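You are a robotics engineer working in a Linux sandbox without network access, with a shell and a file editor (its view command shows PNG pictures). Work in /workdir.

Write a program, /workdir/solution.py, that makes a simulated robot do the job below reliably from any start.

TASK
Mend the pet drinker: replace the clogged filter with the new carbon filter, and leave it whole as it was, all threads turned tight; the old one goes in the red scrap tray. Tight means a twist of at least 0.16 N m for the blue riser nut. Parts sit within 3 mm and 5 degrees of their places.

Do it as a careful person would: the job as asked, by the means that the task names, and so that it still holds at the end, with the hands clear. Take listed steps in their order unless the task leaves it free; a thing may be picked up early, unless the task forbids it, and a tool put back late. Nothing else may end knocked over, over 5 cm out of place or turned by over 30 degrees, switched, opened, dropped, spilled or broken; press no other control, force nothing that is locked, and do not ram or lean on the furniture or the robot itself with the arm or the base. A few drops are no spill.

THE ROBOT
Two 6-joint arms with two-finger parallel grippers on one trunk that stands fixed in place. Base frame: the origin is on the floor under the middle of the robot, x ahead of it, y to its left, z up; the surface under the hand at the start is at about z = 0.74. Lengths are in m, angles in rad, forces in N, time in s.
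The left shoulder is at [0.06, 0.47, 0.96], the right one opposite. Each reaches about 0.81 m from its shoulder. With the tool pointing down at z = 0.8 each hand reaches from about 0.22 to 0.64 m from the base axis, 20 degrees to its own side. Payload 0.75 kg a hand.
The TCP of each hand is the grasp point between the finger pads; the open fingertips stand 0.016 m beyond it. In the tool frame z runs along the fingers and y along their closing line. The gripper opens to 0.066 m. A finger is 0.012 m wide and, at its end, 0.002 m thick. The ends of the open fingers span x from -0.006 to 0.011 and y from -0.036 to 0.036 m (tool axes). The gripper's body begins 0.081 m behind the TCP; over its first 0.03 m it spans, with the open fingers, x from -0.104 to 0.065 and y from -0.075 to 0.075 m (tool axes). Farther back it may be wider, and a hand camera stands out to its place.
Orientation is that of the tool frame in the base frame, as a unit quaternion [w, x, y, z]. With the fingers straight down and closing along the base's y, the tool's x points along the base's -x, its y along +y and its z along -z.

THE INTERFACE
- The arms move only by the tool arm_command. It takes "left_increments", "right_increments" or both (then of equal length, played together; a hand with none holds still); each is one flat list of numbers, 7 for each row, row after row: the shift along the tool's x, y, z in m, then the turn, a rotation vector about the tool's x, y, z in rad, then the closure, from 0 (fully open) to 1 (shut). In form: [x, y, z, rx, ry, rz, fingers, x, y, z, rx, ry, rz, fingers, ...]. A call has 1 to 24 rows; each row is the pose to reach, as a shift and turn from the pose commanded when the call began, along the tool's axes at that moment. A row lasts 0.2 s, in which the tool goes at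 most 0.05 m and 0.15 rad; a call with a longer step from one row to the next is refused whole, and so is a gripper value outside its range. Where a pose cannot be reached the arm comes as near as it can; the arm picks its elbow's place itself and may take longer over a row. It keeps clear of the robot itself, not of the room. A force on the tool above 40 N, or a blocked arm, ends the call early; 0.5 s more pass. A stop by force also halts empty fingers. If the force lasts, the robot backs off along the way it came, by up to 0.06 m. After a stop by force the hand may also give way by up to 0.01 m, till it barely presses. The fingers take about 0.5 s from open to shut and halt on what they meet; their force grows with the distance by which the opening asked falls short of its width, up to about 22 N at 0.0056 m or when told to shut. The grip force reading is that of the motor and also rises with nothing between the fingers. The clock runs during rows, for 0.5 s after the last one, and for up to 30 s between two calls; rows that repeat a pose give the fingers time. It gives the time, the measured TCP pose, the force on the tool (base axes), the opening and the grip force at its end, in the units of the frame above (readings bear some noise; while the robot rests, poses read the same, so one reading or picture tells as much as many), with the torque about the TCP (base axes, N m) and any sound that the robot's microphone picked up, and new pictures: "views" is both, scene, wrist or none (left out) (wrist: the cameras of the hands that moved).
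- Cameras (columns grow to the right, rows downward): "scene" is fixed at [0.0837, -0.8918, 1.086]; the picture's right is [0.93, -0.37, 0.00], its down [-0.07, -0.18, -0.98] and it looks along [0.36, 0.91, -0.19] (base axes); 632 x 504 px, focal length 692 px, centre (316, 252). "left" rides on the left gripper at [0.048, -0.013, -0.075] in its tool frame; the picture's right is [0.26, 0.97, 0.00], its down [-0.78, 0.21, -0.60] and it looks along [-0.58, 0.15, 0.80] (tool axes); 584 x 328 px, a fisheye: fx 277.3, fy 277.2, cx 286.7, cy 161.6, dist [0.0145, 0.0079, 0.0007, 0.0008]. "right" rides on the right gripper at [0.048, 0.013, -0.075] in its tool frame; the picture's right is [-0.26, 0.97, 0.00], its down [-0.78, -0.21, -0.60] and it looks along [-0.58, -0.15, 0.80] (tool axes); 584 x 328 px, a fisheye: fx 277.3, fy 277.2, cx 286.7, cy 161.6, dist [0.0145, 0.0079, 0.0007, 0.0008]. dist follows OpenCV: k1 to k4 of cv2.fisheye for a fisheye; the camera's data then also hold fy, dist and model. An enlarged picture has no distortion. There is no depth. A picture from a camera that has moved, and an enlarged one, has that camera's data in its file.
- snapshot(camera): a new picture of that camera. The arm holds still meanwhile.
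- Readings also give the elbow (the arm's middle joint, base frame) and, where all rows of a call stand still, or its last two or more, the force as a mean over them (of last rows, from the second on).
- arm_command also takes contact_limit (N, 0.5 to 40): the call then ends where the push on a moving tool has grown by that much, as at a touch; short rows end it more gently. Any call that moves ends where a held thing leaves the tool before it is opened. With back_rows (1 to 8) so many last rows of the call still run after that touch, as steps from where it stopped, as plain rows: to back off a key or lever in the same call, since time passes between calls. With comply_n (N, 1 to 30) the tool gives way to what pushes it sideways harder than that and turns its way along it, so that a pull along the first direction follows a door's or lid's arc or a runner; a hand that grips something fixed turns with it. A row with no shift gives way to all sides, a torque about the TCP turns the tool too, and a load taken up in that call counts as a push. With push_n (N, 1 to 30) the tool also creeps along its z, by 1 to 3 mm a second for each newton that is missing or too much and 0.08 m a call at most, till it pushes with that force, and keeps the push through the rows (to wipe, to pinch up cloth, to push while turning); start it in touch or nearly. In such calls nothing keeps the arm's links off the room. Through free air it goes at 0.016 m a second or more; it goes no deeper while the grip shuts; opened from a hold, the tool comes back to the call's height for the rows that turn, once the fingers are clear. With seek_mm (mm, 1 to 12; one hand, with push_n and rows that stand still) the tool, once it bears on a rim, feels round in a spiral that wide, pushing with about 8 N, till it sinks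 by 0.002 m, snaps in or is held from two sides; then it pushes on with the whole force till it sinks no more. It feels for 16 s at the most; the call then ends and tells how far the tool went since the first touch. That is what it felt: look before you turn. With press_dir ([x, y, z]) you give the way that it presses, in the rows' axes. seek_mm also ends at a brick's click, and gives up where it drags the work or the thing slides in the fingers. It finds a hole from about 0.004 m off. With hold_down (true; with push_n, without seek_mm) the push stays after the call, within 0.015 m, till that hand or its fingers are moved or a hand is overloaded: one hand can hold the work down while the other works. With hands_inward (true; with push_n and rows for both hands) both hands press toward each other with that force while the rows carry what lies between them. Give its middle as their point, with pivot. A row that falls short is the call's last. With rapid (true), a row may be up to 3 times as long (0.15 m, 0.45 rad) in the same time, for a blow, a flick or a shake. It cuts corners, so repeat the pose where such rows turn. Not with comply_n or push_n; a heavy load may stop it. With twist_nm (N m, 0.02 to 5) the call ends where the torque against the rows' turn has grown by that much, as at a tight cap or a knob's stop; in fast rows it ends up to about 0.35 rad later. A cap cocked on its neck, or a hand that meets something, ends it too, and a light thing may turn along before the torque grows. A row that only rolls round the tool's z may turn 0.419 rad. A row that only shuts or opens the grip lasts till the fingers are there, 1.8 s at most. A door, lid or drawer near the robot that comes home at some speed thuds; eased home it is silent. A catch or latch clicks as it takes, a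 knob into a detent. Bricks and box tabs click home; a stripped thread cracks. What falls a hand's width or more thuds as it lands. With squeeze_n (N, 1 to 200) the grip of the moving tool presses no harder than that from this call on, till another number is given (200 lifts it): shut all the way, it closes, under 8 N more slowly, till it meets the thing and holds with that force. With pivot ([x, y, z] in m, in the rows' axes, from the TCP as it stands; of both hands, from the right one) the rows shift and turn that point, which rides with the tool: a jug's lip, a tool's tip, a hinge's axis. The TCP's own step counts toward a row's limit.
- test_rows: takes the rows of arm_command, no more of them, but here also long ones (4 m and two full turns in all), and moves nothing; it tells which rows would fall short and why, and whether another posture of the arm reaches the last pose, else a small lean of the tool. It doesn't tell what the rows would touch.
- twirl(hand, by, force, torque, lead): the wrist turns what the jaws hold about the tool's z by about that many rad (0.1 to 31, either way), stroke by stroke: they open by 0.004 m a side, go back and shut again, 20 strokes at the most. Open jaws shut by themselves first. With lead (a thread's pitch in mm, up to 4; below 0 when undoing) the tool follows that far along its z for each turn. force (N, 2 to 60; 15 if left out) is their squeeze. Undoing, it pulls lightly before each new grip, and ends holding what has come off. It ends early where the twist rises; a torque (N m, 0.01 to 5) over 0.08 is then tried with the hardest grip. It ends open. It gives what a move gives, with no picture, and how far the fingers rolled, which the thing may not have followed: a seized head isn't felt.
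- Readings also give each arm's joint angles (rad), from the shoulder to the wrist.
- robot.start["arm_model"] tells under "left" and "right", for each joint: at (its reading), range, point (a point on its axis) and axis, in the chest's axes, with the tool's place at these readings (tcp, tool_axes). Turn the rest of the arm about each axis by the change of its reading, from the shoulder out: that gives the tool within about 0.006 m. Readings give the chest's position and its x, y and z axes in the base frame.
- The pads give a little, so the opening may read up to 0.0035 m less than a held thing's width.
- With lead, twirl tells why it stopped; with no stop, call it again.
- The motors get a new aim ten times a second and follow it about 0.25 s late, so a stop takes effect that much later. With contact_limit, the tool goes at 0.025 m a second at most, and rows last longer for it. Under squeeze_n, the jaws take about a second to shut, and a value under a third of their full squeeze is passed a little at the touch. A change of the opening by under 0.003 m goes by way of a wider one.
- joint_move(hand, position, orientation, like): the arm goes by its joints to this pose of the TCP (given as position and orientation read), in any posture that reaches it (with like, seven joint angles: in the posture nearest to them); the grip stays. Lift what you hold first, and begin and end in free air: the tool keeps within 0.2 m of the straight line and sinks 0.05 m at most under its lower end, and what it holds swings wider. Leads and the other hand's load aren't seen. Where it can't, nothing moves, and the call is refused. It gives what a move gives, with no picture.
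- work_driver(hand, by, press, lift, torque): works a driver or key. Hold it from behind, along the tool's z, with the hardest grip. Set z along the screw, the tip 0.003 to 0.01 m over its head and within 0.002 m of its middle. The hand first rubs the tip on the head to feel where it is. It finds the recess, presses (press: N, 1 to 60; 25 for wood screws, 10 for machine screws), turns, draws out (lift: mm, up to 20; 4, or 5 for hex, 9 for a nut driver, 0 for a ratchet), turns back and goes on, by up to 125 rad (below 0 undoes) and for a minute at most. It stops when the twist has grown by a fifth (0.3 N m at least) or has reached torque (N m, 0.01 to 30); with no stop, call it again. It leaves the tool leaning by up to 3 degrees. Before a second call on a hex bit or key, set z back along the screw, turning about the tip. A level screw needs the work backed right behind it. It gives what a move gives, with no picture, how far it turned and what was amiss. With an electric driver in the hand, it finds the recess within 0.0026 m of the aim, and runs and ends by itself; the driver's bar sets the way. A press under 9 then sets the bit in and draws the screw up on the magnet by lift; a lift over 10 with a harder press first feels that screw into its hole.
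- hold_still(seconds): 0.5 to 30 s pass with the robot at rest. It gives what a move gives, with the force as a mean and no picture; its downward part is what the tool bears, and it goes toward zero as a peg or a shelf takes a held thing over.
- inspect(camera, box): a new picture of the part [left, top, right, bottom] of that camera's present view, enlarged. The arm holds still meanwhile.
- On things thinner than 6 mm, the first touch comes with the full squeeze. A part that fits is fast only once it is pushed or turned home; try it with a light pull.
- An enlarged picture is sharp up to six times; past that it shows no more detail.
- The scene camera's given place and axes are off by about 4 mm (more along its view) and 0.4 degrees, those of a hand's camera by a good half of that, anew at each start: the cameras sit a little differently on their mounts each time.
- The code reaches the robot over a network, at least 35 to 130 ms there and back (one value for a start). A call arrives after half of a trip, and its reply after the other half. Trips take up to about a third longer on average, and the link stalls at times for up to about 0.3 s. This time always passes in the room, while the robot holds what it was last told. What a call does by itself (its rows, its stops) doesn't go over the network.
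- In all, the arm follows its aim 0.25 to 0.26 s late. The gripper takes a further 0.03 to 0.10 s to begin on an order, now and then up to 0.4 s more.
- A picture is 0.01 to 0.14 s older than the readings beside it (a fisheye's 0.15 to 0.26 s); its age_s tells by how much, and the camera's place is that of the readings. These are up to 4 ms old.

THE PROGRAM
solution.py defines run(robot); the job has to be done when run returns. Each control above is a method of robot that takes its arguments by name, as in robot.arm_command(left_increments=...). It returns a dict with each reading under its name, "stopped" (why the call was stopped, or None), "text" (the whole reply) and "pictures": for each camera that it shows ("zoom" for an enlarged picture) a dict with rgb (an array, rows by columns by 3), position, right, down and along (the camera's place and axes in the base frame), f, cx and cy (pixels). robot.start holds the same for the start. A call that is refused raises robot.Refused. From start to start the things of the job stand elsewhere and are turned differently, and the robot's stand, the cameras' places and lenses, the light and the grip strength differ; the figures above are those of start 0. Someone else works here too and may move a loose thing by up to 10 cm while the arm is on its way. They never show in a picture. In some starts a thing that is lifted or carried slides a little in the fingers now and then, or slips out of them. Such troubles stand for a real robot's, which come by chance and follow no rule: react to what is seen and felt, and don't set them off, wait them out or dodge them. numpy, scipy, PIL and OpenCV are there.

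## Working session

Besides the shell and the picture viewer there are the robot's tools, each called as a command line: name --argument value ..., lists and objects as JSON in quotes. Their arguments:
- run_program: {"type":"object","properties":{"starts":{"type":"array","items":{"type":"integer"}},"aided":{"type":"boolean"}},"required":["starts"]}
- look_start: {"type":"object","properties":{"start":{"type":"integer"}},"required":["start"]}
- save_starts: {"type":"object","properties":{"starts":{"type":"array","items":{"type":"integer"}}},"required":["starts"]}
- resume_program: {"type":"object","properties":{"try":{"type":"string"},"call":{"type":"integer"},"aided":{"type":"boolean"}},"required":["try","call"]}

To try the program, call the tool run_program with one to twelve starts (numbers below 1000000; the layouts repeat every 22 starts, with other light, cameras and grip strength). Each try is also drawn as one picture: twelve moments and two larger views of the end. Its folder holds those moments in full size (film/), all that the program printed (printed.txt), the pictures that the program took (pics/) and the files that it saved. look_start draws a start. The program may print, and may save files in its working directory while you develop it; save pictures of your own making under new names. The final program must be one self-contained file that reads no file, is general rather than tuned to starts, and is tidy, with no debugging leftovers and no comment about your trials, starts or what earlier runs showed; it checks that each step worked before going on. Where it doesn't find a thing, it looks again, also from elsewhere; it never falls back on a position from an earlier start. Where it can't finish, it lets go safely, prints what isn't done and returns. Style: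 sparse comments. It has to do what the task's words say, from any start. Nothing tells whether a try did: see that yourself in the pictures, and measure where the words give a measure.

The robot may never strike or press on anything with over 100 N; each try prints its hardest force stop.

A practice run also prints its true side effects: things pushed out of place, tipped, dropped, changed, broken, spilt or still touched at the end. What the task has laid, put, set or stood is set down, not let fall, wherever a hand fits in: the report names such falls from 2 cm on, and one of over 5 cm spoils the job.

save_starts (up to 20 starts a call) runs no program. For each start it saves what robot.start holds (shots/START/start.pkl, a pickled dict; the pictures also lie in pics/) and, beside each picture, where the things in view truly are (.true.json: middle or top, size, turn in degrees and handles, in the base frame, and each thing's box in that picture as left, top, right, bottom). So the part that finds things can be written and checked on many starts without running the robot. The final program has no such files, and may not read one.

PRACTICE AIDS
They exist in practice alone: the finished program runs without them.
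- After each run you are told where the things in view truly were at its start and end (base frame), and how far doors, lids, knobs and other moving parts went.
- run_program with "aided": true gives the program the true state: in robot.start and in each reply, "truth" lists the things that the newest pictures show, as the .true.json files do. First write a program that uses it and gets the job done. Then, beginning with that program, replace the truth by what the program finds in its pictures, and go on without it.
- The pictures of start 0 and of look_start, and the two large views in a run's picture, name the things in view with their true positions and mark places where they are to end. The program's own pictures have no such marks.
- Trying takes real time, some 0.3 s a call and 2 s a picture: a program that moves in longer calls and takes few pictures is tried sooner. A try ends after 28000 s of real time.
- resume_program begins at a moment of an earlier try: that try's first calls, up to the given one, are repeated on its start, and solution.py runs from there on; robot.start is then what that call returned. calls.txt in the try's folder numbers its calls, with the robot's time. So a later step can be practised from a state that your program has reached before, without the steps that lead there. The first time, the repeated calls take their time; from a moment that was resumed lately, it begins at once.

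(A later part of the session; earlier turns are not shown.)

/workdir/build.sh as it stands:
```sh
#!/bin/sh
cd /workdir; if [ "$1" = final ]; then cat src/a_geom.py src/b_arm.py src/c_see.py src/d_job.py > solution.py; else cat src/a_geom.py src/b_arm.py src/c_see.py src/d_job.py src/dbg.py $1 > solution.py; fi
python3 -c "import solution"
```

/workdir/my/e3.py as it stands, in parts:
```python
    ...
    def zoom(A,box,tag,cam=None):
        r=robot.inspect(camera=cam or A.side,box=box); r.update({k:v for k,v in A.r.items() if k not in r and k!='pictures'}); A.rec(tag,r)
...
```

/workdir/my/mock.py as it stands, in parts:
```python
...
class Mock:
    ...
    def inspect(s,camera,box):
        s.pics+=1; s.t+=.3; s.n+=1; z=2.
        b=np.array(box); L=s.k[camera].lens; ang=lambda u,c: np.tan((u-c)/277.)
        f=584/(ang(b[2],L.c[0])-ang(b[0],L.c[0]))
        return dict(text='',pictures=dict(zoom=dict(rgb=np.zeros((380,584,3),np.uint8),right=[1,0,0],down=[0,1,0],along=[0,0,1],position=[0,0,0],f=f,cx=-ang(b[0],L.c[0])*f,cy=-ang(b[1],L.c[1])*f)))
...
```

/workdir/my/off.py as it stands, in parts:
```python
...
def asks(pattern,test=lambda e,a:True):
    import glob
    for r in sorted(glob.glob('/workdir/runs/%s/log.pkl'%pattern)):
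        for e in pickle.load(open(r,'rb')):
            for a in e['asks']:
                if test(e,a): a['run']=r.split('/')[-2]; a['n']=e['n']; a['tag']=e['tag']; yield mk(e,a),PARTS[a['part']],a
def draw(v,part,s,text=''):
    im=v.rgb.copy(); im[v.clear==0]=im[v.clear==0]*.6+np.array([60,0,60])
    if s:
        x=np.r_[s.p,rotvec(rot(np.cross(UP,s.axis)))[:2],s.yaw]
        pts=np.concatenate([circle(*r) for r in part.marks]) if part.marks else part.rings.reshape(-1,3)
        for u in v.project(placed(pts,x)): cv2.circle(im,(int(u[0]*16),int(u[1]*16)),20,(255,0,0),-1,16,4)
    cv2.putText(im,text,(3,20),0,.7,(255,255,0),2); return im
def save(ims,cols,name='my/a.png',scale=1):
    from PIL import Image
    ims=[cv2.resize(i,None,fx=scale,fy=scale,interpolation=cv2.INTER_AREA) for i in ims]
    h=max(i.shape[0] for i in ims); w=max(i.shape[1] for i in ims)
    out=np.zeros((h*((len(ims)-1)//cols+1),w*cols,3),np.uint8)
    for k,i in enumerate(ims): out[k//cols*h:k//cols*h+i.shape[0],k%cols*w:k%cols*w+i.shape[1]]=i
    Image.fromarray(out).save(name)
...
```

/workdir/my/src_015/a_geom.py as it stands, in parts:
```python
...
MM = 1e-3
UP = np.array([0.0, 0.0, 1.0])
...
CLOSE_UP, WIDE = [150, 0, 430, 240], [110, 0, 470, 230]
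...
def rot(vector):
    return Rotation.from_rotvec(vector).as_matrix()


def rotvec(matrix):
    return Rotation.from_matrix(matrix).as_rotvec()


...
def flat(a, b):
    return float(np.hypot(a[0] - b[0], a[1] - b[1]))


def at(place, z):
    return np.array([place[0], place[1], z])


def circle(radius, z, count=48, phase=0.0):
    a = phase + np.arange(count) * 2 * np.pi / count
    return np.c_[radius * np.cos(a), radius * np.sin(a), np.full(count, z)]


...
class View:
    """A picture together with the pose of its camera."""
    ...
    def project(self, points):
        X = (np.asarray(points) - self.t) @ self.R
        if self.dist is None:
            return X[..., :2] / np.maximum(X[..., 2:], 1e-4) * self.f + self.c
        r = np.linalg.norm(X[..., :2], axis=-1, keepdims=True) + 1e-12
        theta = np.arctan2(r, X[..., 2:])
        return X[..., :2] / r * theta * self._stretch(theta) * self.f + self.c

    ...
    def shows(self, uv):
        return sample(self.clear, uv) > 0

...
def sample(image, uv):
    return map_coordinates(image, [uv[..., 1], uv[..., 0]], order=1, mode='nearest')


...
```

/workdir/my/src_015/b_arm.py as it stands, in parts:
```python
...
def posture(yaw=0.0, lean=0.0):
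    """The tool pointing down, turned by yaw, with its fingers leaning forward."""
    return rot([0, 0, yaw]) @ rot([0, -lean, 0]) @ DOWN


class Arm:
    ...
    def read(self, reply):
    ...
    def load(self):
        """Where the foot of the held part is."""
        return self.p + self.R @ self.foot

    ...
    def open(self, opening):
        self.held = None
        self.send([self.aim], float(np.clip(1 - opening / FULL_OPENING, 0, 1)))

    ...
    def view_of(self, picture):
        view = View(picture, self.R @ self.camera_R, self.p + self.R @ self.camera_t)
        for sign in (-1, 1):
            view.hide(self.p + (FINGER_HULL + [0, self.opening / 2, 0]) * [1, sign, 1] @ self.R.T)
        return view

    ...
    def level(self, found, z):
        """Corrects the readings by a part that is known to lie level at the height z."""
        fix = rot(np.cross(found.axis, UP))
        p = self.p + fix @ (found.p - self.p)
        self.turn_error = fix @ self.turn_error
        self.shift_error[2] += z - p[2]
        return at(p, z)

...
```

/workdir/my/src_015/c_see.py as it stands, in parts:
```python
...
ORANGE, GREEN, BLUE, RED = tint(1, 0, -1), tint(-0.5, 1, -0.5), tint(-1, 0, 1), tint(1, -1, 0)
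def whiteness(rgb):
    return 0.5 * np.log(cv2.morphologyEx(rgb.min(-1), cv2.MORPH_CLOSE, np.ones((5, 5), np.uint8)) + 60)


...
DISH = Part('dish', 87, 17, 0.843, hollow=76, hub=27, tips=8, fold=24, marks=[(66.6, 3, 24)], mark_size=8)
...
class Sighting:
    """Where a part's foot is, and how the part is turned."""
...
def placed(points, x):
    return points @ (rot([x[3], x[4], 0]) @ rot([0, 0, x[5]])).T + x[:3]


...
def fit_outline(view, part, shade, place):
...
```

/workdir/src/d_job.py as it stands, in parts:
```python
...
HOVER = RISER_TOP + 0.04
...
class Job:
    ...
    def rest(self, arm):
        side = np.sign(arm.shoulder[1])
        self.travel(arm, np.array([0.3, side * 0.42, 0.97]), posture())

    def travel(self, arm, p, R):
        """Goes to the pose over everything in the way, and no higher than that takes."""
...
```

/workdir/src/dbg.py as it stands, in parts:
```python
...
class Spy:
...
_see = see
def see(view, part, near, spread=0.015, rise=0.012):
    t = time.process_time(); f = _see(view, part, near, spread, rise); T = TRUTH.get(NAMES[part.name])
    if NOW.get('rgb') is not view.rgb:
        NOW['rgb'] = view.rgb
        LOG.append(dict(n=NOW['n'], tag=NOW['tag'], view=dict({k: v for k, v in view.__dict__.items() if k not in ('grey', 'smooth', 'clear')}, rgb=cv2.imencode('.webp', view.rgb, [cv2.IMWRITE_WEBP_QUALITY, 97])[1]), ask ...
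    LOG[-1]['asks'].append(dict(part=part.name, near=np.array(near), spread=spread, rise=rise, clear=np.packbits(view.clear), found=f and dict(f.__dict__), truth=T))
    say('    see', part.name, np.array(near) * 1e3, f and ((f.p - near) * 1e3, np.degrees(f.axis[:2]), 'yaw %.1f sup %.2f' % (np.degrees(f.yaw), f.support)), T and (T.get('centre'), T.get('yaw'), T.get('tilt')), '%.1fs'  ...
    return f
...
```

```bash
cd /workdir && cat > my/true_cam2.py <<'E'
exec(open('/workdir/my/off.py').read())
import json,glob
from PIL import Image
for run in sorted(glob.glob('runs/'+sys.argv[1])):
    T=[l for l in open(run+'/trace.txt') if 'see dish' in l][0]
    tank=np.array(eval(re.findall(r'\((\[0\.\d+, [^\]]*\])',T)[-1])); tank[2]=DISH.seat
    out=[]
    for f in sorted(glob.glob(run+'/pics/*zoom.json')):
        d=json.load(open(f))
        if flat(d['position'],tank-[.045,.013,0])>.03 or int(f[-13:-10])>int(sys.argv[2]): continue
        d['rgb']=np.array(Image.open(f[:-4]+'png').convert('RGB')); v=View(d)
        for dz in (0,-.012,.012):
            s=see(v,DISH,tank+UP*dz,.06,.05)
            if s: break
        if s:
            fix=rot(np.cross(s.axis,UP)); out.append('%s %s %s'%(f[-13:-10],np.round((fix@(v.t-s.p)+tank-v.t)*1e3).astype(int),np.round(np.degrees(s.axis[:2]),1)))
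    print(run[5:],' | '.join(out))
E
python3 my/true_cam2.py '01[35]_*' 50
```

```text
013_start0 005 [ 0 -4 -2] [1.7 2. ] | 007 [ 0 -4 -2] [1.8 1.9] | 010 [ 0 -4 -2] [1.7 2.1] | 026 [ 0 -4 -3] [1.7 2. ] | 047 [ 0 -4 -2] [1.7 2. ]
013_start1 005 [ 1 10  2] [-4.5 -4.4] | 008 [ 1 10  2] [-4.5 -4.3]
013_start16 005 [-2  2  5] [ 0.3 -0.6] | 008 [-2  2  5] [ 0.4 -0.6] | 025 [-2  2  4] [ 0.4 -0.6] | 049 [-2  2  5] [ 0.3 -0.6]
013_start19 005 [ 1 -4 10] [ 3.7 -3.9] | 006 [-2 -2 -1] [ 1.9 -2.6]
013_start3 005 [-2  0 -3] [0.  0.4] | 008 [-1  0 -3] [-0.   0.3] | 010 [-1 -1 -3] [0.  0.4] | 024 [-1 -1 -4] [0.1 0.4] | 045 [-1  0 -4] [0.1 0.4]
013_start9 005 [0 1 5] [-1.5 -1.5] | 008 [0 1 4] [-1.5 -1.6] | 010 [0 1 4] [-1.4 -1.6] | 024 [1 1 4] [-1.4 -1.5] | 044 [1 1 4] [-1.4 -1.5]
015_start10 005 [ 2  6 -1] [-2.3 -1.8] | 006 [ 2  6 -1] [-2.2 -1.8] | 023 [ 2  6 -1] [-2.2 -1.8] | 042 [ 2  6 -2] [-2.2 -1.8]
015_start11 005 [-3  0 -4] [1.3 2.3] | 006 [-3  0 -4] [1.3 2.4] | 021 [-3  0 -5] [1.3 2.4] | 041 [-3  0 -4] [1.3 2.4]
015_start13 005 [-2  4  1] [-0.1 -2.4] | 006 [-2  4  0] [-0.  -2.4] | 025 [-2  3  0] [-0.1 -2.4] | 044 [-2  3  0] [-0.1 -2.3]
015_start14 005 [-2 -2  2] [0.3 2.2] | 006 [-2 -2  2] [0.4 2.2] | 023 [-2 -3  2] [0.3 2.2] | 046 [-2 -2  2] [0.3 2.2]
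015_start15 005 [ 4 11  6] [-3.7  0.1] | 006 [ 4 11  6] [-3.7  0.1] | 023 [ 4 11  6] [-3.7  0.1] | 043 [ 4 11  6] [-3.7  0.1]
015_start18 005 [ 4  9 -1] [-3.  -2.3] | 006 [ 3  9 -2] [-2.9 -2.3] | 009 [ 4  9 -2] [-2.9 -2.3] | 025 [ 4  9 -2] [-2.8 -2.3] | 047 [ 4  9 -2] [-2.8 -2.3]
015_start2 005 [-2 -4 -2] [0.6 2.1] | 006 [-2 -4 -2] [0.7 2. ] | 023 [-2 -4 -2] [0.6 2.1] | 043 [-1 -4 -3] [0.6 2.2]
015_start20 005 [1 7 2] [-1.4 -2.9] | 006 [1 7 2] [-1.4 -2.9] | 009 [2 6 2] [-1.2 -2.9] | 025 [2 6 2] [-1.3 -2.9] | 044 [1 6 2] [-1.3 -2.9]
015_start21 005 [-5 -3 20] [ 4.3 -6.1] | 006 [-8  0  9] [ 2.9 -4.7] | 009 [-15   8 -21] [-1.8 -0.4] | 011 [-9  2 -3] [ 1.  -2.9] | 026 [-9  1 -1] [ 1.6 -3.4]
015_start4 005 [ 1  0 -2] [1.2 1.7] | 006 [ 1  0 -2] [1.3 1.7] | 023 [ 0  0 -2] [1.3 1.7] | 046 [ 1  0 -2] [1.3 1.7]
015_start7 005 [ 2  9 14] [-4.7 -2.5] | 006 [ 2  8 13] [-4.6 -2.5] | 023 [ 2  8 13] [-4.7 -2.5] | 047 [ 2  8 13] [-4.7 -2.5] | 048 [ 2  8 13] [-4.7 -2.5]
015_start8 005 [-2 -3 -3] [2.3 0.8] | 006 [-2 -3 -4] [2.3 0.9] | 020 [-1 -3 -4] [2.3 0.9] | 042 [-1 -3 -3] [2.2 0.8]
```

```bash
cd /workdir && sed -n 1,14p runs/013_start19/trace.txt | cut -c1-180; cat > my/x2.py <<'E'

def run(robot):
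    robot = Spy(robot)
    job = Job(robot); arm = job.left
    found = see(arm.view_of(robot.start['pictures']['left']), DISH, at(arm.p, DISH.seat), 0.45, 0.035)
    job.rest(job.right)
    job.tank = job.middle = arm.level(found, DISH.seat)[:2]
    def watch(n):
        pics = []
        for k in range(n):
            r = robot.inspect(camera='left', box=WIDE); pics.append((r.get('time'), r['pictures']['zoom']))
            r = robot.hold_still(seconds=0.5); arm.read(r)
            pics[-1] += (r['time'], arm.q.copy(), r['left_ft_force'], arm.view_of(pics[-1][1]))
        for t, p, t2, q, F, v in pics:
            s = None
            for dz in (0, -.012, .012):
                s = s or _see(v, DISH, at(job.tank, DISH.seat + dz), .06, .05)
            print('%.1f' % t2, np.round(q * 1e3), F, s and ((s.p - at(job.tank, DISH.seat)) * 1e3, np.degrees(s.axis[:2])))
    job.travel(arm, at(job.tank, HOVER + 0.012), posture())
    watch(14)
    job.rest(arm); job.travel(arm, at(job.tank, HOVER + 0.012), posture()); print()
    watch(5)
    job.travel(arm, np.array([.33, .127, 1.1]), posture()); job.travel(arm, at(job.tank, HOVER + 0.012), posture()); print()
    watch(5)
E
./build.sh my/x2.py
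```

```text
  0    0 survey
  0    0     see dish [358.2 214.8 843. ] (array([169.4, -54.9,   2.4]), array([ 0.8, -1.7]), 'yaw 13.4 sup 0.87') ([0.53, 0.152, 0.851], -90.0, 0) 0.2s
  1    5       . r 18 [ 298.7 -417.3  969.6] j7 0.20 op 66.1 F [2.1, 1.0, 1.4] Tz -0.03
  2    6       . r 6 [ 299.8 -420.2  966.9] j7 0.20 op 66.1 F [-2.3, 0.2, -0.8] Tz 0.01
  3    9       . l 12 [531.9 154.7 938.8] j7 0.59 op 65.7 F [4.6, -1.9, -0.1] Tz 0.06
  4    9   over_tank
  5    9     see dish [530.1 154.8 843. ] (array([ -0.3,   1.6, -10.3]), array([ 0.8, -0.7]), 'yaw 13.9 sup 1.00') ([0.53, 0.152, 0.851], -90.0, 0) 0.1s
  5    9     see dish [529.8 156.4 843. ] (array([  0. ,   0. , -10.3]), array([ 0.8, -0.7]), 'yaw 13.9 sup 1.00') ([0.53, 0.152, 0.851], -90.0, 0) 0.0s
  5    9   search new filter [0.431, -0.025] 
  6   14       . l 18 [301.  421.4 972.3] j7 0.22 op 65.7 F [2.0, -0.5, 0.0] Tz 0.01
  7   19       . r 19 [373.7 -53.2 945.3] j7 0.93 op 66.1 F [-0.9, -1.2, -0.4] Tz -0.02
  8   19     see new filter [431.2 -24.8 749. ] (array([-59.3, 101.1,   2.6]), array([-2.4, -1. ]), 'yaw -8.6 sup 0.85') ([0.366, 0.062, 0.76], 112.0, 0) 0.2s
  8   19   over right new filter 0.175
  9   23       . r 15 [368.9  73.6 817.7] j7 0.01 op 66.1 F [-4.4, -7.0, 0.2] Tz -0.07
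```

run_program --starts '[21,19]' --aided true

```text
start 21: the program ran to its end; ended at 55 s after 55 calls; force stops 0; side effects: none; picture: runs/016_start21/film.png
truly, at the start (base frame, m): carbon filter middle [0.325, -0.109, 0.76], turned -55.0 degrees; white drinking dish middle [0.48, 0.102, 0.851], turned -90.0 degrees; green leaf spout middle [0.48, 0.102, 0.88], turned -90.0 degrees; orange spout cap middle [0.48, 0.102, 0.896], turned -90.0 degrees; drinker scrap top [0.525, -0.208, 0.753], turned -90.0 degrees; pet drinker tank middle [0.48, 0.102, 0.822], turned -90.0 degrees; grey drinker board middle [0.45, 0.102, 0.744], turned -90.0 degrees; red scrap tray middle [0.525, -0.208, 0.764], turned -90.0 degrees
truly, at the end (base frame, m): carbon filter middle [0.325, -0.109, 0.76], turned -55.0 degrees; white drinking dish middle [0.48, 0.102, 0.851], turned -90.0 degrees; green leaf spout middle [0.48, 0.102, 0.88], turned -90.0 degrees; orange spout cap middle [0.48, 0.102, 0.896], turned -90.0 degrees; clogged filter middle [0.48, 0.102, 0.818], turned -90.0 degrees; drinker scrap top [0.525, -0.208, 0.753], turned -90.0 degrees; pet drinker tank middle [0.48, 0.102, 0.822], turned -90.0 degrees; grey drinker board middle [0.45, 0.102, 0.744], turned -90.0 degrees; pet drinker leaflet middle [0.74, 0.102, 0.873], turned -90.0 degrees; red scrap tray middle [0.525, -0.208, 0.764], turned -90.0 degrees; white baking board middle [0.505, 0.102, 0.556], turned -90.0 degrees
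ray([-15.9,  15.8, -20.1]), array([ 4.4, -3. ]))
11.2 [ 724. 1009.  347.  -33. 1848.  717.] [3.8, -4.8, 0.1] (array([1.1, 0.3, 2.4]), array([0.9, 0. ]))
12.3 [ 724. 1009.  347.  -33. 1848.  717.] [4.7, -4.5, 0.5] (array([ 1.8, -0.4,  3.4]), array([0.8, 0.2]))
13.5 [ 724. 1004.  358.  -33. 1843.  717.] [3.5, -4.0, -0.2] (array([ 1.7, -0.3,  3.2]), array([0.8, 0.3]))
14.6 [ 724. 1004.  358.  -33. 1843.  717.] [3.7, -3.2, 0.0] (array([ 1.8, -0.3,  3.3]), array([0.7, 0.2]))
15.7 [ 724. 1004.  358.  -33. 1843.  717.] [3.6, -3.2, 0.0] (array([ 1.8, -0.2,  3.2]), array([0.7, 0.3]))
16.9 [ 724. 1002.  358.  -33. 1843.  717.] [3.0, -3.0, -0.5] (array([ 1.8, -0.2,  3.2]), array([0.7, 0.3]))
18.0 [ 724. 1002.  360.  -33. 1843.  717.] [3.5, -2.4, -0.3] (array([ 1.8, -0.2,  3.3]), array([0.7, 0.3]))
19.1 [ 724. 1002.  360.  -33. 1843.  717.] [3.8, -2.9, 0.4] (array([ 1.8, -0.2,  3.3]), array([0.7, 0.2]))
20.2 [ 724. 1002.  360.  -33. 1843.  717.] [2.7, -2.2, -0.6] (array([ 1.8, -0.3,  3.3]), array([0.8, 0.2]))
21.4 [ 724. 1002.  360.  -33. 1843.  717.] [2.0, -1.7, 0.1] (array([ 1.8, -0.3,  3.2]), array([0.7, 0.2]))
22.6 [ 724. 1000.  360.  -33. 1843.  717.] [2.6, -1.4, 0.2] (array([ 1.7, -0.3,  3.3]), array([0.8, 0.2]))
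23.8 [ 724. 1000.  360.  -33. 1843.  717.] [2.2, -2.8, 0.9] (array([ 1.7, -0.3,  3.2]), array([0.8, 0.2]))
25.0 [ 724. 1000.  360.  -33. 1843.  717.] [3.0, -1.6, -0.2] (array([ 1.9, -0.2,  3.4]), array([0.8, 0.2]))

36.4 [ 719.  998.  375.  -37. 1836.  710.] [4.4, -3.7, -0.2] (array([-16.4,  16.2, -19.9]), array([ 4.2, -2.9]))
37.6 [ 719.  998.  375.  -37. 1836.  710.] [5.2, -4.6, -0.1] (array([0.9, 0.6, 3. ]), array([0.8, 0.1]))
38.7 [ 719.  998.  375.  -37. 1836.  710.] [5.2, -3.4, -0.3] (array([1. , 0.5, 3.1]), array([0.8, 0.1]))
39.8 [ 719.  998.  375.  -37. 1836.  710.] [4.3, -3.1, 0.7] (array([1. , 0.5, 3.1]), array([0.8, 0.2]))
40.9 [ 719.  997.  377.  -37. 1836.  710.] [3.5, -4.0, 0.0] (array([1.1, 0.4, 3.1]), array([0.8, 0.1]))

50.5 [ 726.  948.  426.  -37. 1808.  714.] [0.8, -1.1, 1.0] (array([-3. ,  3.7, -1.7]), array([ 1.5, -0.4]))
51.6 [ 726.  948.  426.  -37. 1808.  712.] [1.7, -1.2, 2.1] (array([0. , 0.9, 2.7]), array([0.9, 0.2]))
52.7 [ 726.  948.  426.  -37. 1808.  712.] [1.0, -1.6, 0.2] (array([0.1, 1. , 2.7]), array([0.9, 0.1]))
53.8 [ 726.  948.  426.  -37. 1808.  712.] [1.6, -1.9, 0.7] (array([0.1, 0.9, 2.8]), array([0.8, 0.1]))
55.0 [ 726.  948.  428.  -37. 1808.  712.] [0.8, -1.5, 0.3] (array([0.1, 1. , 2.6]), array([0.8, 0.1]))

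start 19: the program ran to its end; ended at 55 s after 55 calls; force stops 0; side effects: none; picture: runs/016_start19/film.png
truly, at the start (base frame, m): carbon filter middle [0.366, 0.062, 0.76], turned 112.0 degrees; white drinking dish middle [0.53, 0.152, 0.851], turned -90.0 degrees; green leaf spout middle [0.53, 0.152, 0.88], turned -90.0 degrees; orange spout cap middle [0.53, 0.152, 0.896], turned -90.0 degrees; clogged filter middle [0.53, 0.152, 0.818], turned -90.0 degrees; drinker scrap top [0.575, -0.158, 0.753], turned -90.0 degrees; pet drinker tank middle [0.53, 0.152, 0.822], turned -90.0 degrees; grey drinker board middle [0.5, 0.152, 0.744], turned -90.0 degrees; red scrap tray middle [0.575, -0.158, 0.764], turned -90.0 degrees
truly, at the end (base frame, m): carbon filter middle [0.366, 0.062, 0.76], turned 112.0 degrees; white drinking dish middle [0.53, 0.152, 0.851], turned -90.0 degrees; green leaf spout middle [0.53, 0.152, 0.88], turned -90.0 degrees; orange spout cap middle [0.53, 0.152, 0.896], turned -90.0 degrees; clogged filter middle [0.53, 0.152, 0.818], turned -90.0 degrees; pet drinker tank middle [0.53, 0.152, 0.822], turned -90.0 degrees; grey drinker board middle [0.5, 0.152, 0.744], turned -90.0 degrees; pet drinker leaflet middle [0.79, 0.152, 0.873], turned -90.0 degrees; red scrap tray middle [0.575, -0.158, 0.764], turned -90.0 degrees; white baking board middle [0.555, 0.152, 0.556], turned -90.0 degrees
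0.  -14. 1873.  590.] [2.3, -1.1, -0.6] (array([ 1.8,  1.9, -0.4]), array([ 0.1, -0.3]))
12.9 [ 593. 1014.  300.  -14. 1873.  590.] [2.3, -1.6, -0.2] (array([ 1.8,  1.8, -0.4]), array([ 0.1, -0.3]))
14.1 [ 593. 1014.  300.  -14. 1873.  590.] [1.8, -1.4, -0.5] (array([ 1.9,  1.8, -0.4]), array([ 0.1, -0.3]))
15.2 [ 593. 1014.  300.  -14. 1873.  590.] [1.0, -1.8, 0.6] (array([ 1.8,  1.7, -0.3]), array([ 0.1, -0.2]))
16.4 [ 593. 1014.  300.  -14. 1873.  590.] [2.2, -1.9, 0.3] (array([ 1.9,  1.7, -0.3]), array([ 0.1, -0.2]))
17.5 [ 593. 1014.  302.  -14. 1873.  590.] [1.3, -1.3, -0.2] (array([ 1.7,  1.7, -0.4]), array([ 0.2, -0.2]))
18.7 [ 593. 1014.  302.  -14. 1873.  590.] [1.3, -1.1, 0.2] (array([ 1.8,  1.7, -0.4]), array([ 0.2, -0.2]))
19.9 [ 592. 1014.  302.  -14. 1873.  590.] [1.5, -0.6, 0.2] (array([ 1.8,  1.8, -0.4]), array([ 0.2, -0.3]))
21.2 [ 592. 1014.  302.  -14. 1873.  588.] [1.6, -2.0, 1.0] (array([ 1.8,  1.8, -0.4]), array([ 0.2, -0.3]))
22.4 [ 592. 1014.  302.  -14. 1873.  588.] [0.6, -1.3, -0.2] (array([ 1.8,  1.7, -0.3]), array([ 0.2, -0.3]))
23.6 [ 592. 1012.  302.  -14. 1873.  588.] [1.2, -0.9, 0.4] (array([ 1.8,  1.8, -0.3]), array([ 0.2, -0.3]))
24.8 [ 592. 1012.  304.  -14. 1873.  588.] [1.6, -1.3, 0.0] (array([ 1.9,  1.8, -0.4]), array([ 0.2, -0.3]))
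26.2 [ 592. 1012.  304.  -14. 1873.  588.] [0.7, -1.8, 0.0] (array([ 1.9,  1.7, -0.3]), array([ 0.2, -0.3]))

37.6 [ 595.  990.  347.  -19. 1847.  586.] [2.6, -1.3, 0.9] (array([ -5.6,   6.9, -10.1]), array([ 1.7, -1.3]))
38.8 [ 595.  990.  349.  -19. 1847.  586.] [2.7, -1.9, 0.9] (array([ 1.8,  1.8, -0.3]), array([ 0.1, -0.2]))
39.9 [ 595.  990.  349.  -19. 1847.  586.] [2.0, -1.0, -0.5] (array([ 1.9,  1.9, -0.3]), array([ 0.1, -0.3]))
41.1 [ 595.  990.  349.  -19. 1847.  586.] [2.7, -0.9, 1.2] (array([ 1.9,  1.8, -0.2]), array([ 0.1, -0.3]))
42.2 [ 595.  990.  349.  -19. 1847.  586.] [1.6, -1.3, -0.1] (array([ 1.6,  1.8, -0.2]), array([ 0.2, -0.3]))

50.2 [ 581.  923.  422.   -7. 1810.  592.] [0.7, -0.7, 0.6] (array([ 1.2,  2.6, -1. ]), array([ 0.1, -0.3]))
51.4 [ 581.  925.  424.   -7. 1810.  592.] [-0.3, -0.3, 0.7] (array([ 1. ,  2.6, -0.8]), array([ 0.1, -0.3]))
52.5 [ 581.  925.  424.   -7. 1808.  592.] [-0.8, -0.5, 0.4] (array([ 1.2,  2.5, -0.8]), array([ 0.2, -0.3]))
53.7 [ 581.  925.  424.   -7. 1808.  592.] [0.2, -0.3, 1.0] (array([ 1.2,  2.5, -0.7]), array([ 0.1, -0.3]))
54.8 [ 581.  925.  424.   -7. 1808.  592.] [-0.5, 0.8, 0.3] (array([ 0.9,  2.5, -0.8]), array([ 0.2, -0.4]))
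```

```bash
cd /workdir && cat > my/outl.py <<'E'
exec(open('/workdir/my/off.py').read())
import glob
for r in sorted(glob.glob('runs/%s/log.pkl'%sys.argv[1])):
    L=[]
    for e in pickle.load(open(r,'rb')):
        for a in e['asks']:
            if a['part']=='dish' and a['found'] and abs(a['near'][2]-DISH.seat)<1e-6 and e['n']>10:
                t=e['view']['t']; L.append((e['n'],t[2],(a['found']['p'][2]-DISH.seat)*1e3,*np.degrees(a['found']['axis'][:2]),a['truth']['centre'][0],a['truth']['centre'][1]))
    L=np.array(L)
    if len(L)<3: continue
    hi=L[:,1]>.995
    print(r[5:-8],'d %.3f'%np.hypot(L[0,5]-.06,L[0,6]-.47),'high z',np.round(L[hi,2],1))
    print('       low z',np.round(L[~hi,2],1))
E
python3 my/outl.py '015*'
```

```text
015_start10 d 0.558 high z [0.1 0.1 0.4 0.2]
       low z [ 0.3  0.1  0.   0.2 -0.7  0.1  0.2]
015_start11 d 0.522 high z [-0.1  0.  -0.1 -0.1]
       low z [0.3 0.3 0.2 0.4 0.5 0.1 0.1]
015_start13 d 0.567 high z [0.1 0.3 0.3 0.5]
       low z [0.2 0.3 0.4 0.1 0.1 0.2 0.2]
015_start14 d 0.498 high z [-0.2 -0.   0.2  0. ]
       low z [-0.   0.2  0.3  0.   0.3  0.2  0. ]
015_start15 d 0.558 high z [-0.1 -0.2 -0.1  0.   0.3  0.1  0.  -0.4 -0.1 -0.2  0.   0.6 -0.3  0.8  0.1]
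       low z [-0.1  0.   0.   0.2  0.2  0.2 -0.1 -0.   0.3  0.1  0.4  0.2 -0.   0.1  0.1]
015_start18 d 0.488 high z [-0.   0.1  0.1  0.4]
       low z [-0.   0.2  0.2  0.2  0.3 -0.   0.2]
015_start2 d 0.522 high z [ 0.   0.1  0.1  0.1  0.2 -0.1  0.3  0.2  0.   1.6 -0.4 -0.3  0.2 -0.1  0.1  0.3  0.1  0.   0.1 -0.  -0.1  0.   0.2  0.1 -0.   0.   0.1  0.4  2.1  0.4]
       low z [ 0.4  0.4  0.6  0.3  0.5  0.3  0.3  0.3  0.5  0.3  0.4  0.4  0.2  0.4  0.4 -0.8 -0.6 -0.1]
015_start20 d 0.558 high z [ 0.2  0.3  0.3  0.5  0.2  0.2  0.   0.2  0.2 -0.1  0.3  0.3  0.4]
       low z [0.2 0.2 0.2 0.3 0.2 0.1 0.2 0.4 0.2 0.2 0.3 0.2 0.3 0.4 0.  0.1 0.2 0.2 0.2]
015_start4 d 0.558 high z [-0.1  0.  -0.  -0. ]
       low z [ 0.2 -0.1 -0.   0.1  0.3  0.2  0.1]
015_start7 d 0.558 high z [0.3 0.3 0.3 0.2 1.3 0.9]
       low z [0.5 0.4 0.6 0.5 0.6 0.6 0.7 0.8 0.9]
015_start8 d 0.527 high z [ 0.2  0.3  0.3  0.2  0.3  0.1  0.   0.3 -0.   0.2  0.4  0.3]
       low z [ 0.3  0.2  0.   0.2  0.3  0.1  0.2  0.2  0.3  0.3  0.3  0.3  0.1  0.5 -0. ]
```

```bash
cd /workdir && for s in 4 10 11 13 14; do grep -n "see clogged" runs/015_start$s/trace.txt | head -4 | cut -c1-200; echo; done; cat > my/first_miss.py <<'E'
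exec(open('/workdir/my/off.py').read())
ims=[]
for run in sys.argv[2].split(','):
    k=0
    for v,part,a in asks(run,lambda e,a:a['part']==sys.argv[1] and a['found'] is None):
        c=[s for s in (see_marks if part.marks else see_outline)(v,part,a['near'],a['spread']) if s]
        s=max(c,key=lambda s:s.support) if c else Sighting(np.r_[a['near'],0,0,0],0)
        print(a['run'],a['n'],len(c),(s.p-a['near'])*1e3,'tilt %.1f sup %.2f'%(s.tilt,s.support))
        ims.append(draw(v,part,s,'%s %d'%(a['run'][9:],a['n']))); k+=1
        if k>=int(sys.argv[3]): break
save(ims,3,scale=.8)
E
python3 my/first_miss.py 'clogged filter' 015_start4,015_start10,015_start11,015_start13,015_start14,015_start15 1
```

```text
213:156  276     see clogged filter [427.5  52.  812. ] (array([-0.2,  0.7, -5.5]), array([-0.5,  0.5]), 'yaw -29.0 sup 1.00') ([0.428, 0.053, 0.818], -88.0, 0) 0.2s
223:163  289     see clogged filter [282.8 104.6 788.2] None ([0.283, 0.105, 0.799], -88.0, 1) 0.4s
230:169  297     see clogged filter [283.1 103.2 749. ] (array([-0.6,  0.4, -0.5]), array([-0.3, -0.3]), 'yaw -27.2 sup 1.00') ([0.283, 0.104, 0.76], -88.0, 0) 0.3s
235:172  307     see clogged filter [282.5 103.6 749. ] None ([0.283, 0.104, 0.76], -88.0, 0) 0.3s

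216:159  261     see clogged filter [476.3 103.9 812. ] None ([0.475, 0.107, 0.818], -86.0, 0) 0.3s
220:160  261     see clogged filter [476.2 104.1 812. ] None ([0.475, 0.107, 0.818], -86.0, 0) 0.3s
223:162  265     see clogged filter [476.3 103.9 749. ] None ([0.475, 0.107, 0.818], -86.0, 0) 1.0s
224:162  265     see clogged filter [476.2 104.1 827. ] None ([0.475, 0.107, 0.818], -86.0, 0) 0.3s

201:144  258     see clogged filter [427.9 100.8 812. ] None ([0.428, 0.102, 0.818], -88.0, 0) 0.4s
206:146  261     see clogged filter [428.1 100.4 812. ] None ([0.428, 0.102, 0.818], -88.0, 0) 0.4s
209:148  264     see clogged filter [427.9 100.8 749. ] None ([0.428, 0.102, 0.818], -88.0, 0) 0.7s
210:148  264     see clogged filter [428.1 100.4 827. ] None ([0.428, 0.102, 0.818], -88.0, 0) 0.5s

213:155  271     see clogged filter [526.5 156.5 812. ] None ([0.524, 0.156, 0.818], -89.0, 0) 0.3s
217:156  271     see clogged filter [526.3 156.9 812. ] None ([0.524, 0.156, 0.818], -89.0, 0) 0.4s
220:158  274     see clogged filter [526.5 156.5 749. ] None ([0.524, 0.156, 0.818], -89.0, 0) 0.9s
221:158  274     see clogged filter [526.3 156.9 827. ] None ([0.524, 0.156, 0.818], -89.0, 0) 0.3s

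197:140  258     see clogged filter [479.8 201.7 812. ] (array([-0.1,  0.5, -5.6]), array([-0.4,  0.3]), 'yaw 26.1 sup 1.00') ([0.48, 0.203, 0.818], -90.0, 0) 0.2s
211:151  275     see clogged filter [339.3  99.6 791.6] (array([-0.6, -0.5, -0.4]), array([-1.8,  0.3]), 'yaw -27.2 sup 1.00') ([0.34, 0.102, 0.801], -92.0, 2) 0.3s
218:157  283     see clogged filter [338.5  98.7 749. ] (array([-0.3,  0.9,  1.3]), array([ 0.2, -0. ]), 'yaw 29.5 sup 1.00') ([0.34, 0.102, 0.76], -92.0, 0) 0.2s
223:160  293     see clogged filter [338.1  99.6 749. ] (array([-0.8,  5.8,  2.5]), array([1.3, 0.7]), 'yaw 26.3 sup 0.99') ([0.34, 0.102, 0.76], -92.0, 0) 0.3s

015_start4 163 1 [-0.63 -0.36 -0.2 ] tilt 1.1 sup 0.95
015_start10 159 0 [0. 0. 0.] tilt 0.0 sup 0.00
015_start11 144 0 [0. 0. 0.] tilt 0.0 sup 0.00
015_start13 155 0 [0. 0. 0.] tilt 0.0 sup 0.00
015_start14 164 0 [0. 0. 0.] tilt 0.0 sup 0.00
```

View /workdir/my/a.png

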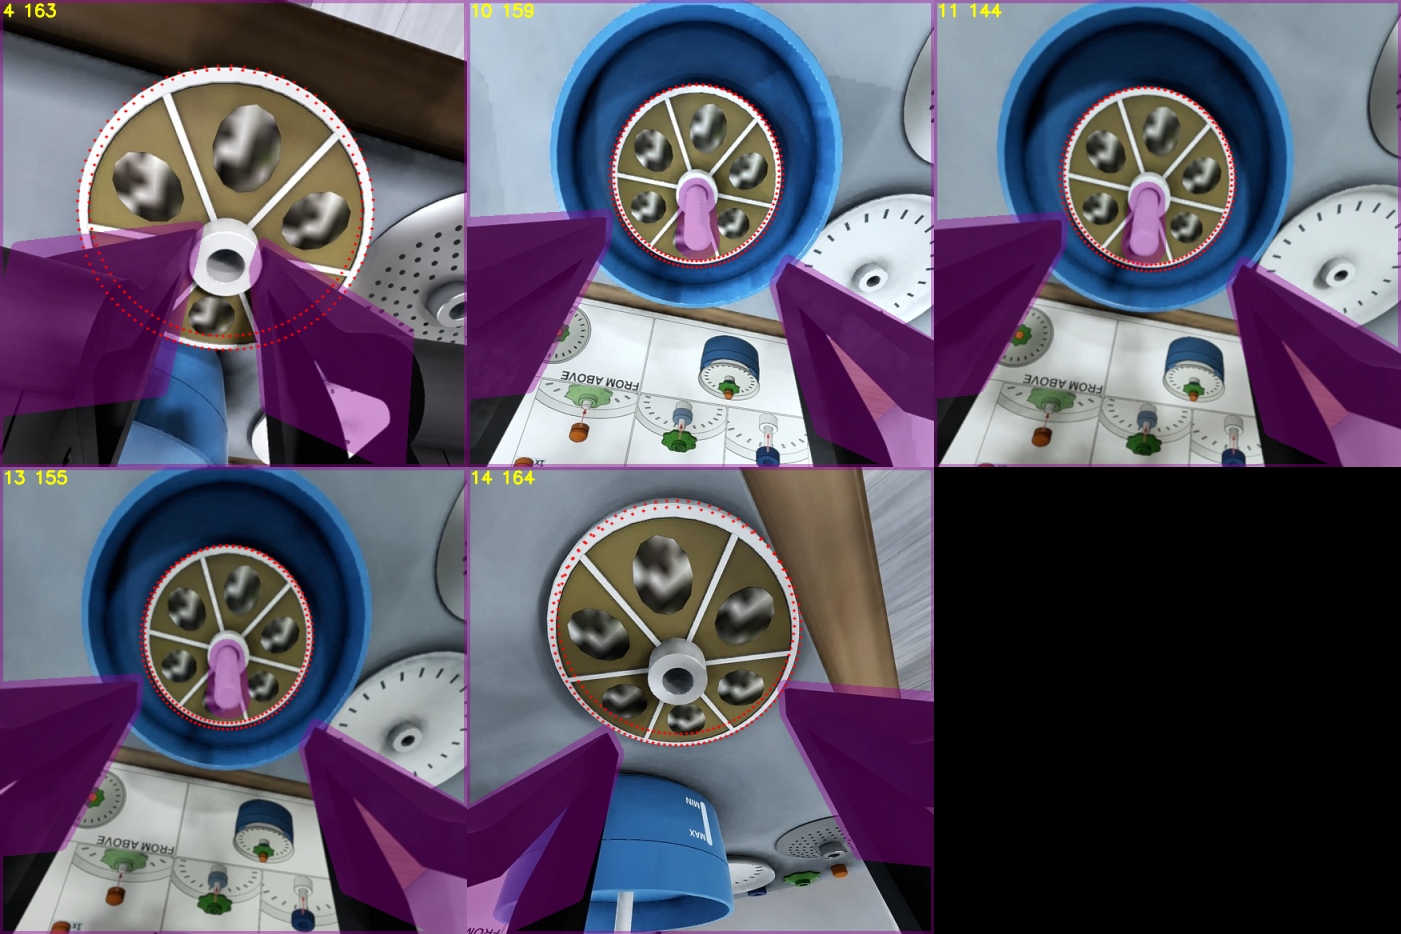

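```bash
cd /workdir && cat > my/tints.py <<'E'
exec(open('/workdir/my/off.py').read())
import collections
D=collections.defaultdict(list); seen=collections.Counter()
for v,part,a in asks('01[35]*',lambda e,a:a['part'] in('clogged filter','new filter') and a['spread']<.05):
    seen[a['run'],a['part']]+=1
    if seen[a['run'],a['part']]>6: continue
    f=fit_outline(v,part,whiteness(v.smooth),a['near'])
    if not f or f.support<.7: continue
    x=np.r_[f.p,rotvec(rot(np.cross(UP,f.axis)))[:2],0]; o=ORANGE(v.smooth); out=[]
    for r,z in((48,9),(53,10)):
        uv=v.project(placed(circle(r*MM,z*MM),x)); s=v.shows(uv)
        out+=[np.median(sample(o,uv)[s]),np.median(sample(v.smooth.min(-1),uv)[s])]
    D[a['run'],a['part']].append([out[0],out[2],out[0]-out[2],out[1]/out[3]])
for k in sorted(D,key=lambda k:k[::-1]): print(k,np.min(D[k],0),np.max(D[k],0))
E
python3 my/tints.py
```

```text
('013_start0', 'clogged filter') [0.21 0.02 0.2  0.19] [0.25 0.04 0.21 0.23]
('013_start16', 'clogged filter') [0.23 0.02 0.2  0.16] [0.25 0.04 0.21 0.22]
('013_start3', 'clogged filter') [ 0.18 -0.    0.18  0.25] [0.19 0.01 0.19 0.28]
('013_start9', 'clogged filter') [0.18 0.   0.18 0.17] [0.19 0.01 0.18 0.2 ]
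('015_start10', 'clogged filter') [ 0.14 -0.02  0.15  0.31] [ 0.14 -0.02  0.15  0.31]
('015_start11', 'clogged filter') [ 0.15 -0.02  0.16  0.29] [ 0.15 -0.01  0.17  0.3 ]
('015_start13', 'clogged filter') [ 0.15 -0.01  0.16  0.25] [ 0.15 -0.01  0.16  0.25]
('015_start14', 'clogged filter') [ 0.16 -0.02  0.17  0.25] [0.18 0.01 0.17 0.28]
('015_start15', 'clogged filter') [0.21 0.01 0.19 0.2 ] [0.23 0.03 0.2  0.28]
('015_start2', 'clogged filter') [ 0.18 -0.    0.18  0.21] [ 0.19 -0.    0.19  0.23]
('015_start20', 'clogged filter') [0.21 0.01 0.2  0.27] [0.22 0.03 0.2  0.29]
('015_start4', 'clogged filter') [ 0.16 -0.01  0.17  0.27] [ 0.16 -0.    0.17  0.32]
('015_start8', 'clogged filter') [0.19 0.01 0.18 0.26] [0.2  0.02 0.18 0.26]
('013_start0', 'new filter') [0.04 0.04 0.   0.98] [0.05 0.05 0.01 1.  ]
('013_start1', 'new filter') [0.02 0.02 0.   0.99] [0.02 0.02 0.   1.02]
('013_start16', 'new filter') [0.02 0.02 0.   0.98] [0.04 0.04 0.   1.03]
('013_start19', 'new filter') [0.02 0.01 0.   0.99] [0.02 0.01 0.   0.99]
('013_start3', 'new filter') [ 0.    0.   -0.    0.98] [0.02 0.01 0.   1.  ]
('013_start9', 'new filter') [0.01 0.01 0.   0.98] [0.01 0.01 0.01 1.  ]
('015_start10', 'new filter') [0.01 0.01 0.   0.99] [0.01 0.01 0.   1.  ]
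('015_start11', 'new filter') [ 0.   -0.    0.    1.01] [ 0.   -0.    0.    1.01]
('015_start13', 'new filter') [0.01 0.01 0.   1.  ] [0.01 0.01 0.   1.  ]
('015_start14', 'new filter') [-0.02 -0.02  0.    1.  ] [-0.01 -0.02  0.    1.  ]
('015_start15', 'new filter') [0.01 0.01 0.   1.  ] [0.04 0.04 0.01 1.03]
('015_start18', 'new filter') [0.03 0.02 0.   1.04] [0.03 0.02 0.   1.04]
('015_start2', 'new filter') [-0.   -0.    0.    0.98] [ 0.   -0.    0.    1.02]
('015_start20', 'new filter') [ 0.    0.   -0.    0.99] [0.02 0.02 0.   1.01]
('015_start21', 'new filter') [0.   0.   0.   1.01] [0.   0.   0.   1.01]
('015_start4', 'new filter') [-0.02 -0.02  0.    0.96] [-0.02 -0.02  0.    0.98]
('015_start7', 'new filter') [ 0. -0.  0.  1.] [0.   0.   0.   1.02]
('015_start8', 'new filter') [0.01 0.01 0.   0.98] [0.02 0.02 0.   1.  ]
```

```bash
cd /workdir && sed -n 14,75p runs/015_start7/trace.txt | cut -c1-200
```

```text
 10   22   over right new filter 0.0
 11   26       . r 12 [310.5 -81.7 818.2] j7 1.70 op 66.1 F [-0.1, 0.8, 0.7] Tz 0.01
 13   26     see new filter [308.8 -83.3 749. ] (array([ 4.6, -4.1,  1.7]), array([ 1.1, -2. ]), 'yaw -30.1 sup 1.00') ([0.317, -0.092, 0.76], 91.0, 0) 0.3s
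 14   29       . r 6 [314.6 -89.7 820.8] j7 1.64 op 66.1 F [-1.0, 0.8, 2.2] Tz -0.08
 15   29     see new filter [314.7 -89.7 749. ] (array([ 0.4,  0.6, -0.3]), array([-0.1, -0. ]), 'yaw -28.8 sup 1.00') ([0.317, -0.092, 0.76], 91.0, 0) 0.2s
 15   29 remove cap
 15   29   over_tank
 16   33       . r 17 [ 299.7 -421.3  970. ] j7 0.14 op 66.1 F [0.1, 0.8, -1.4] Tz -0.09
 17   38       . l 20 [435.6  48.9 916.9] j7 0.87 op 66.0 F [-4.3, 5.3, -1.2] Tz -0.02
 18   38     see dish [434.   46.8 843. ] (array([ 0.4, -0.2,  0.3]), array([-0.1,  0.1]), 'yaw 0.5 sup 1.00') ([0.43, 0.052, 0.851], -90.0, 0) 0.2s
 18   38     see cap [434.4  46.6 893. ] (array([-0.3, -0. , -4.7]), array([0., 0.]), 'yaw 25.1 sup 0.99') ([0.43, 0.052, 0.896], -90.0, 0) 0.2s
 18   38   grip left cap [0.434, 0.047, 0.888] 
 19   39       . l 3 [434.7  47.2 900. ] j7 0.88 op 41.1 F [1.9, -2.6, 1.5] Tz -0.07
 20   40       . l 2 [433.8  46.7 894.3] j7 0.88 op 41.1 F [1.8, -2.0, -0.7] Tz -0.07
 21   41       . l 2 [433.7  45.6 896. ] j7 0.89 op 41.1 F [1.5, -2.0, -1.0] Tz -0.03
 22   42       . l 2 [434.1  46.5 896.3] j7 0.89 op 41.1 F [-2.1, 1.0, -2.3] Tz -0.04
 23   43       . l 2 [434.2  46.7 897.4] j7 0.89 op 41.1 F [-1.0, 1.0, -1.7] Tz -0.03
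 24   44       . l 1 [433.8  45.1 898.4] j7 0.89 op 22.8 F [0.2, -1.3, 0.0] Tz -0.02
 25   46    !! None heard: pop
 25   46       . l 4 [434.8  44.7 906.5] j7 0.89 op 22.8 F [2.6, -3.6, -0.7] Tz 0.03
 26   47       . l 3 [433.6  45.8 915. ] j7 0.88 op 22.8 F [0.3, -1.7, -3.6] Tz 0.06
 26   47   park left
 26   47   set_down left [0.326, 0.378, 0.749] 
 27   51       . l 19 [323.7 370.1 803.6] j7 0.49 op 22.8 F [1.4, -1.7, -2.5] Tz 0.02
 28   51     see cap [324.5 371.1 793.2] (array([ 0.1,  0.5, -0.6]), array([-0. ,  0.1]), 'yaw 5.1 sup 0.99') ([0.319, 0.374, 0.8], -87.0, 4) 0.3s
 29   53       . l 4 [324.2 376.2 772.7] j7 0.54 op 22.9 F [-5.0, -1.7, 22.3] Tz -0.02
 30   54    !! stopped in row 4 (left hand): the force on the tool passed its limit at 48 N (the readings are from after the stop); the commanded pose is now the measured one 
 30   54       . l 5 [326.7 375.6 772.9] j7 0.54 op 22.9 F [-0.4, -0.3, 3.9] Tz 0.02
 30   54   let_go left 0.822
 31   55       . l 1 [326.4 376.1 773.2] j7 0.54 op 37.0 F [-0.1, 0.6, 1.3] Tz 0.0
 32   56       . l 4 [324.4 376.7 812.1] j7 0.50 op 37.0 F [-1.0, -0.3, -3.2] Tz 0.02
 33   58       . l 1 [325.2 376.5 812.4] j7 0.49 op 65.8 F [0.0, 0.6, -1.4] Tz 0.03
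 34   58     see cap [327.6 377.4 749. ] None ([0.322, 0.381, 0.771], -86.0, 0) 0.5s
 34   58   TROUBLE in set_down the cap is not where it was put
 34   58   TROUBLE in park the cap is not where it was put
 34   58 TROUBLE in remove the cap is not where it was put
 34   58 free_hand
 35   59       . l 1 [325.5 376.4 812.6] j7 0.49 op 65.8 F [0.0, 0.4, -2.1] Tz 0.02
 36   61       . l 6 [324.5 376.6 870.9] j7 0.45 op 65.8 F [-0.6, -0.1, -2.1] Tz 0.0
 36   61 remove cap
 36   61 remove leaf
 36   61   over_tank
 37   65       . l 18 [436.6  47.7 919. ] j7 0.87 op 65.8 F [-5.1, 6.4, -1.8] Tz -0.02
 38   65     see dish [434.4  46.6 843. ] (array([-0.1,  0. ,  0.3]), array([-0.1,  0.1]), 'yaw 0.5 sup 1.00') ([0.43, 0.052, 0.851], -90.0, 0) 0.2s
 38   65     see leaf [434.3  46.7 878. ] None ([0.322, 0.381, 0.756], -85.0, 0) 0.0s
 38   65   locate leaf
 38   65   over_tank
 39   65     see dish [434.3  46.7 843. ] (array([-0. ,  0. ,  0.3]), array([-0.1,  0.1]), 'yaw 0.5 sup 1.00') ([0.43, 0.052, 0.851], -90.0, 0) 0.1s
 39   65     see leaf [434.3  46.7 878. ] None ([0.322, 0.381, 0.756], -85.0, 0) 0.0s
 39   65   search leaf [0.434, 0.047] 
 40   68       . l 8 [380.8  62.1 938.8] j7 0.95 op 65.8 F [3.7, -5.6, 0.8] Tz -0.01
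 41   68     see leaf [434.3  46.7 749. ] None ([0.322, 0.381, 0.756], -85.0, 0) 0.1s
 41   68     see leaf [434.3  46.7 846. ] None ([0.322, 0.381, 0.756], -85.0, 0) 0.1s
 42   70       . l 6 [368.6  51.1 940.3] j7 0.98 op 65.8 F [-0.3, 0.2, -1.7] Tz -0.02
 43   70     see leaf [414.   46.8 749. ] None ([0.322, 0.381, 0.756], -85.0, 0) 0.1s
 43   70     see leaf [434.3  46.7 846. ] None ([0.322, 0.381, 0.756], -85.0, 0) 0.1s
 44   72       . l 9 [433.5 110.  942.5] j7 0.82 op 65.8 F [-3.0, 3.1, -0.4] Tz 0.05
 45   72     see leaf [534.   46.8 749. ] None ([0.322, 0.381, 0.756], -85.0, 0) 0.2s
 45   72     see leaf [434.3  46.7 846. ] None ([0.322, 0.381, 0.756], -85.0, 0) 0.1s
 46   76       . l 13 [243.8  46.9 942.3] j7 1.22 op 65.8 F [2.4, -4.1, 0.2] Tz -0.04
 47   76     see leaf [284.   46.8 749. ] None ([0.322, 0.381, 0.756], -85.0, 0) 0.1s
 47   76     see leaf [434.3  46.7 846. ] None ([0.322, 0.381, 0.756], -85.0, 0) 0.0s
```

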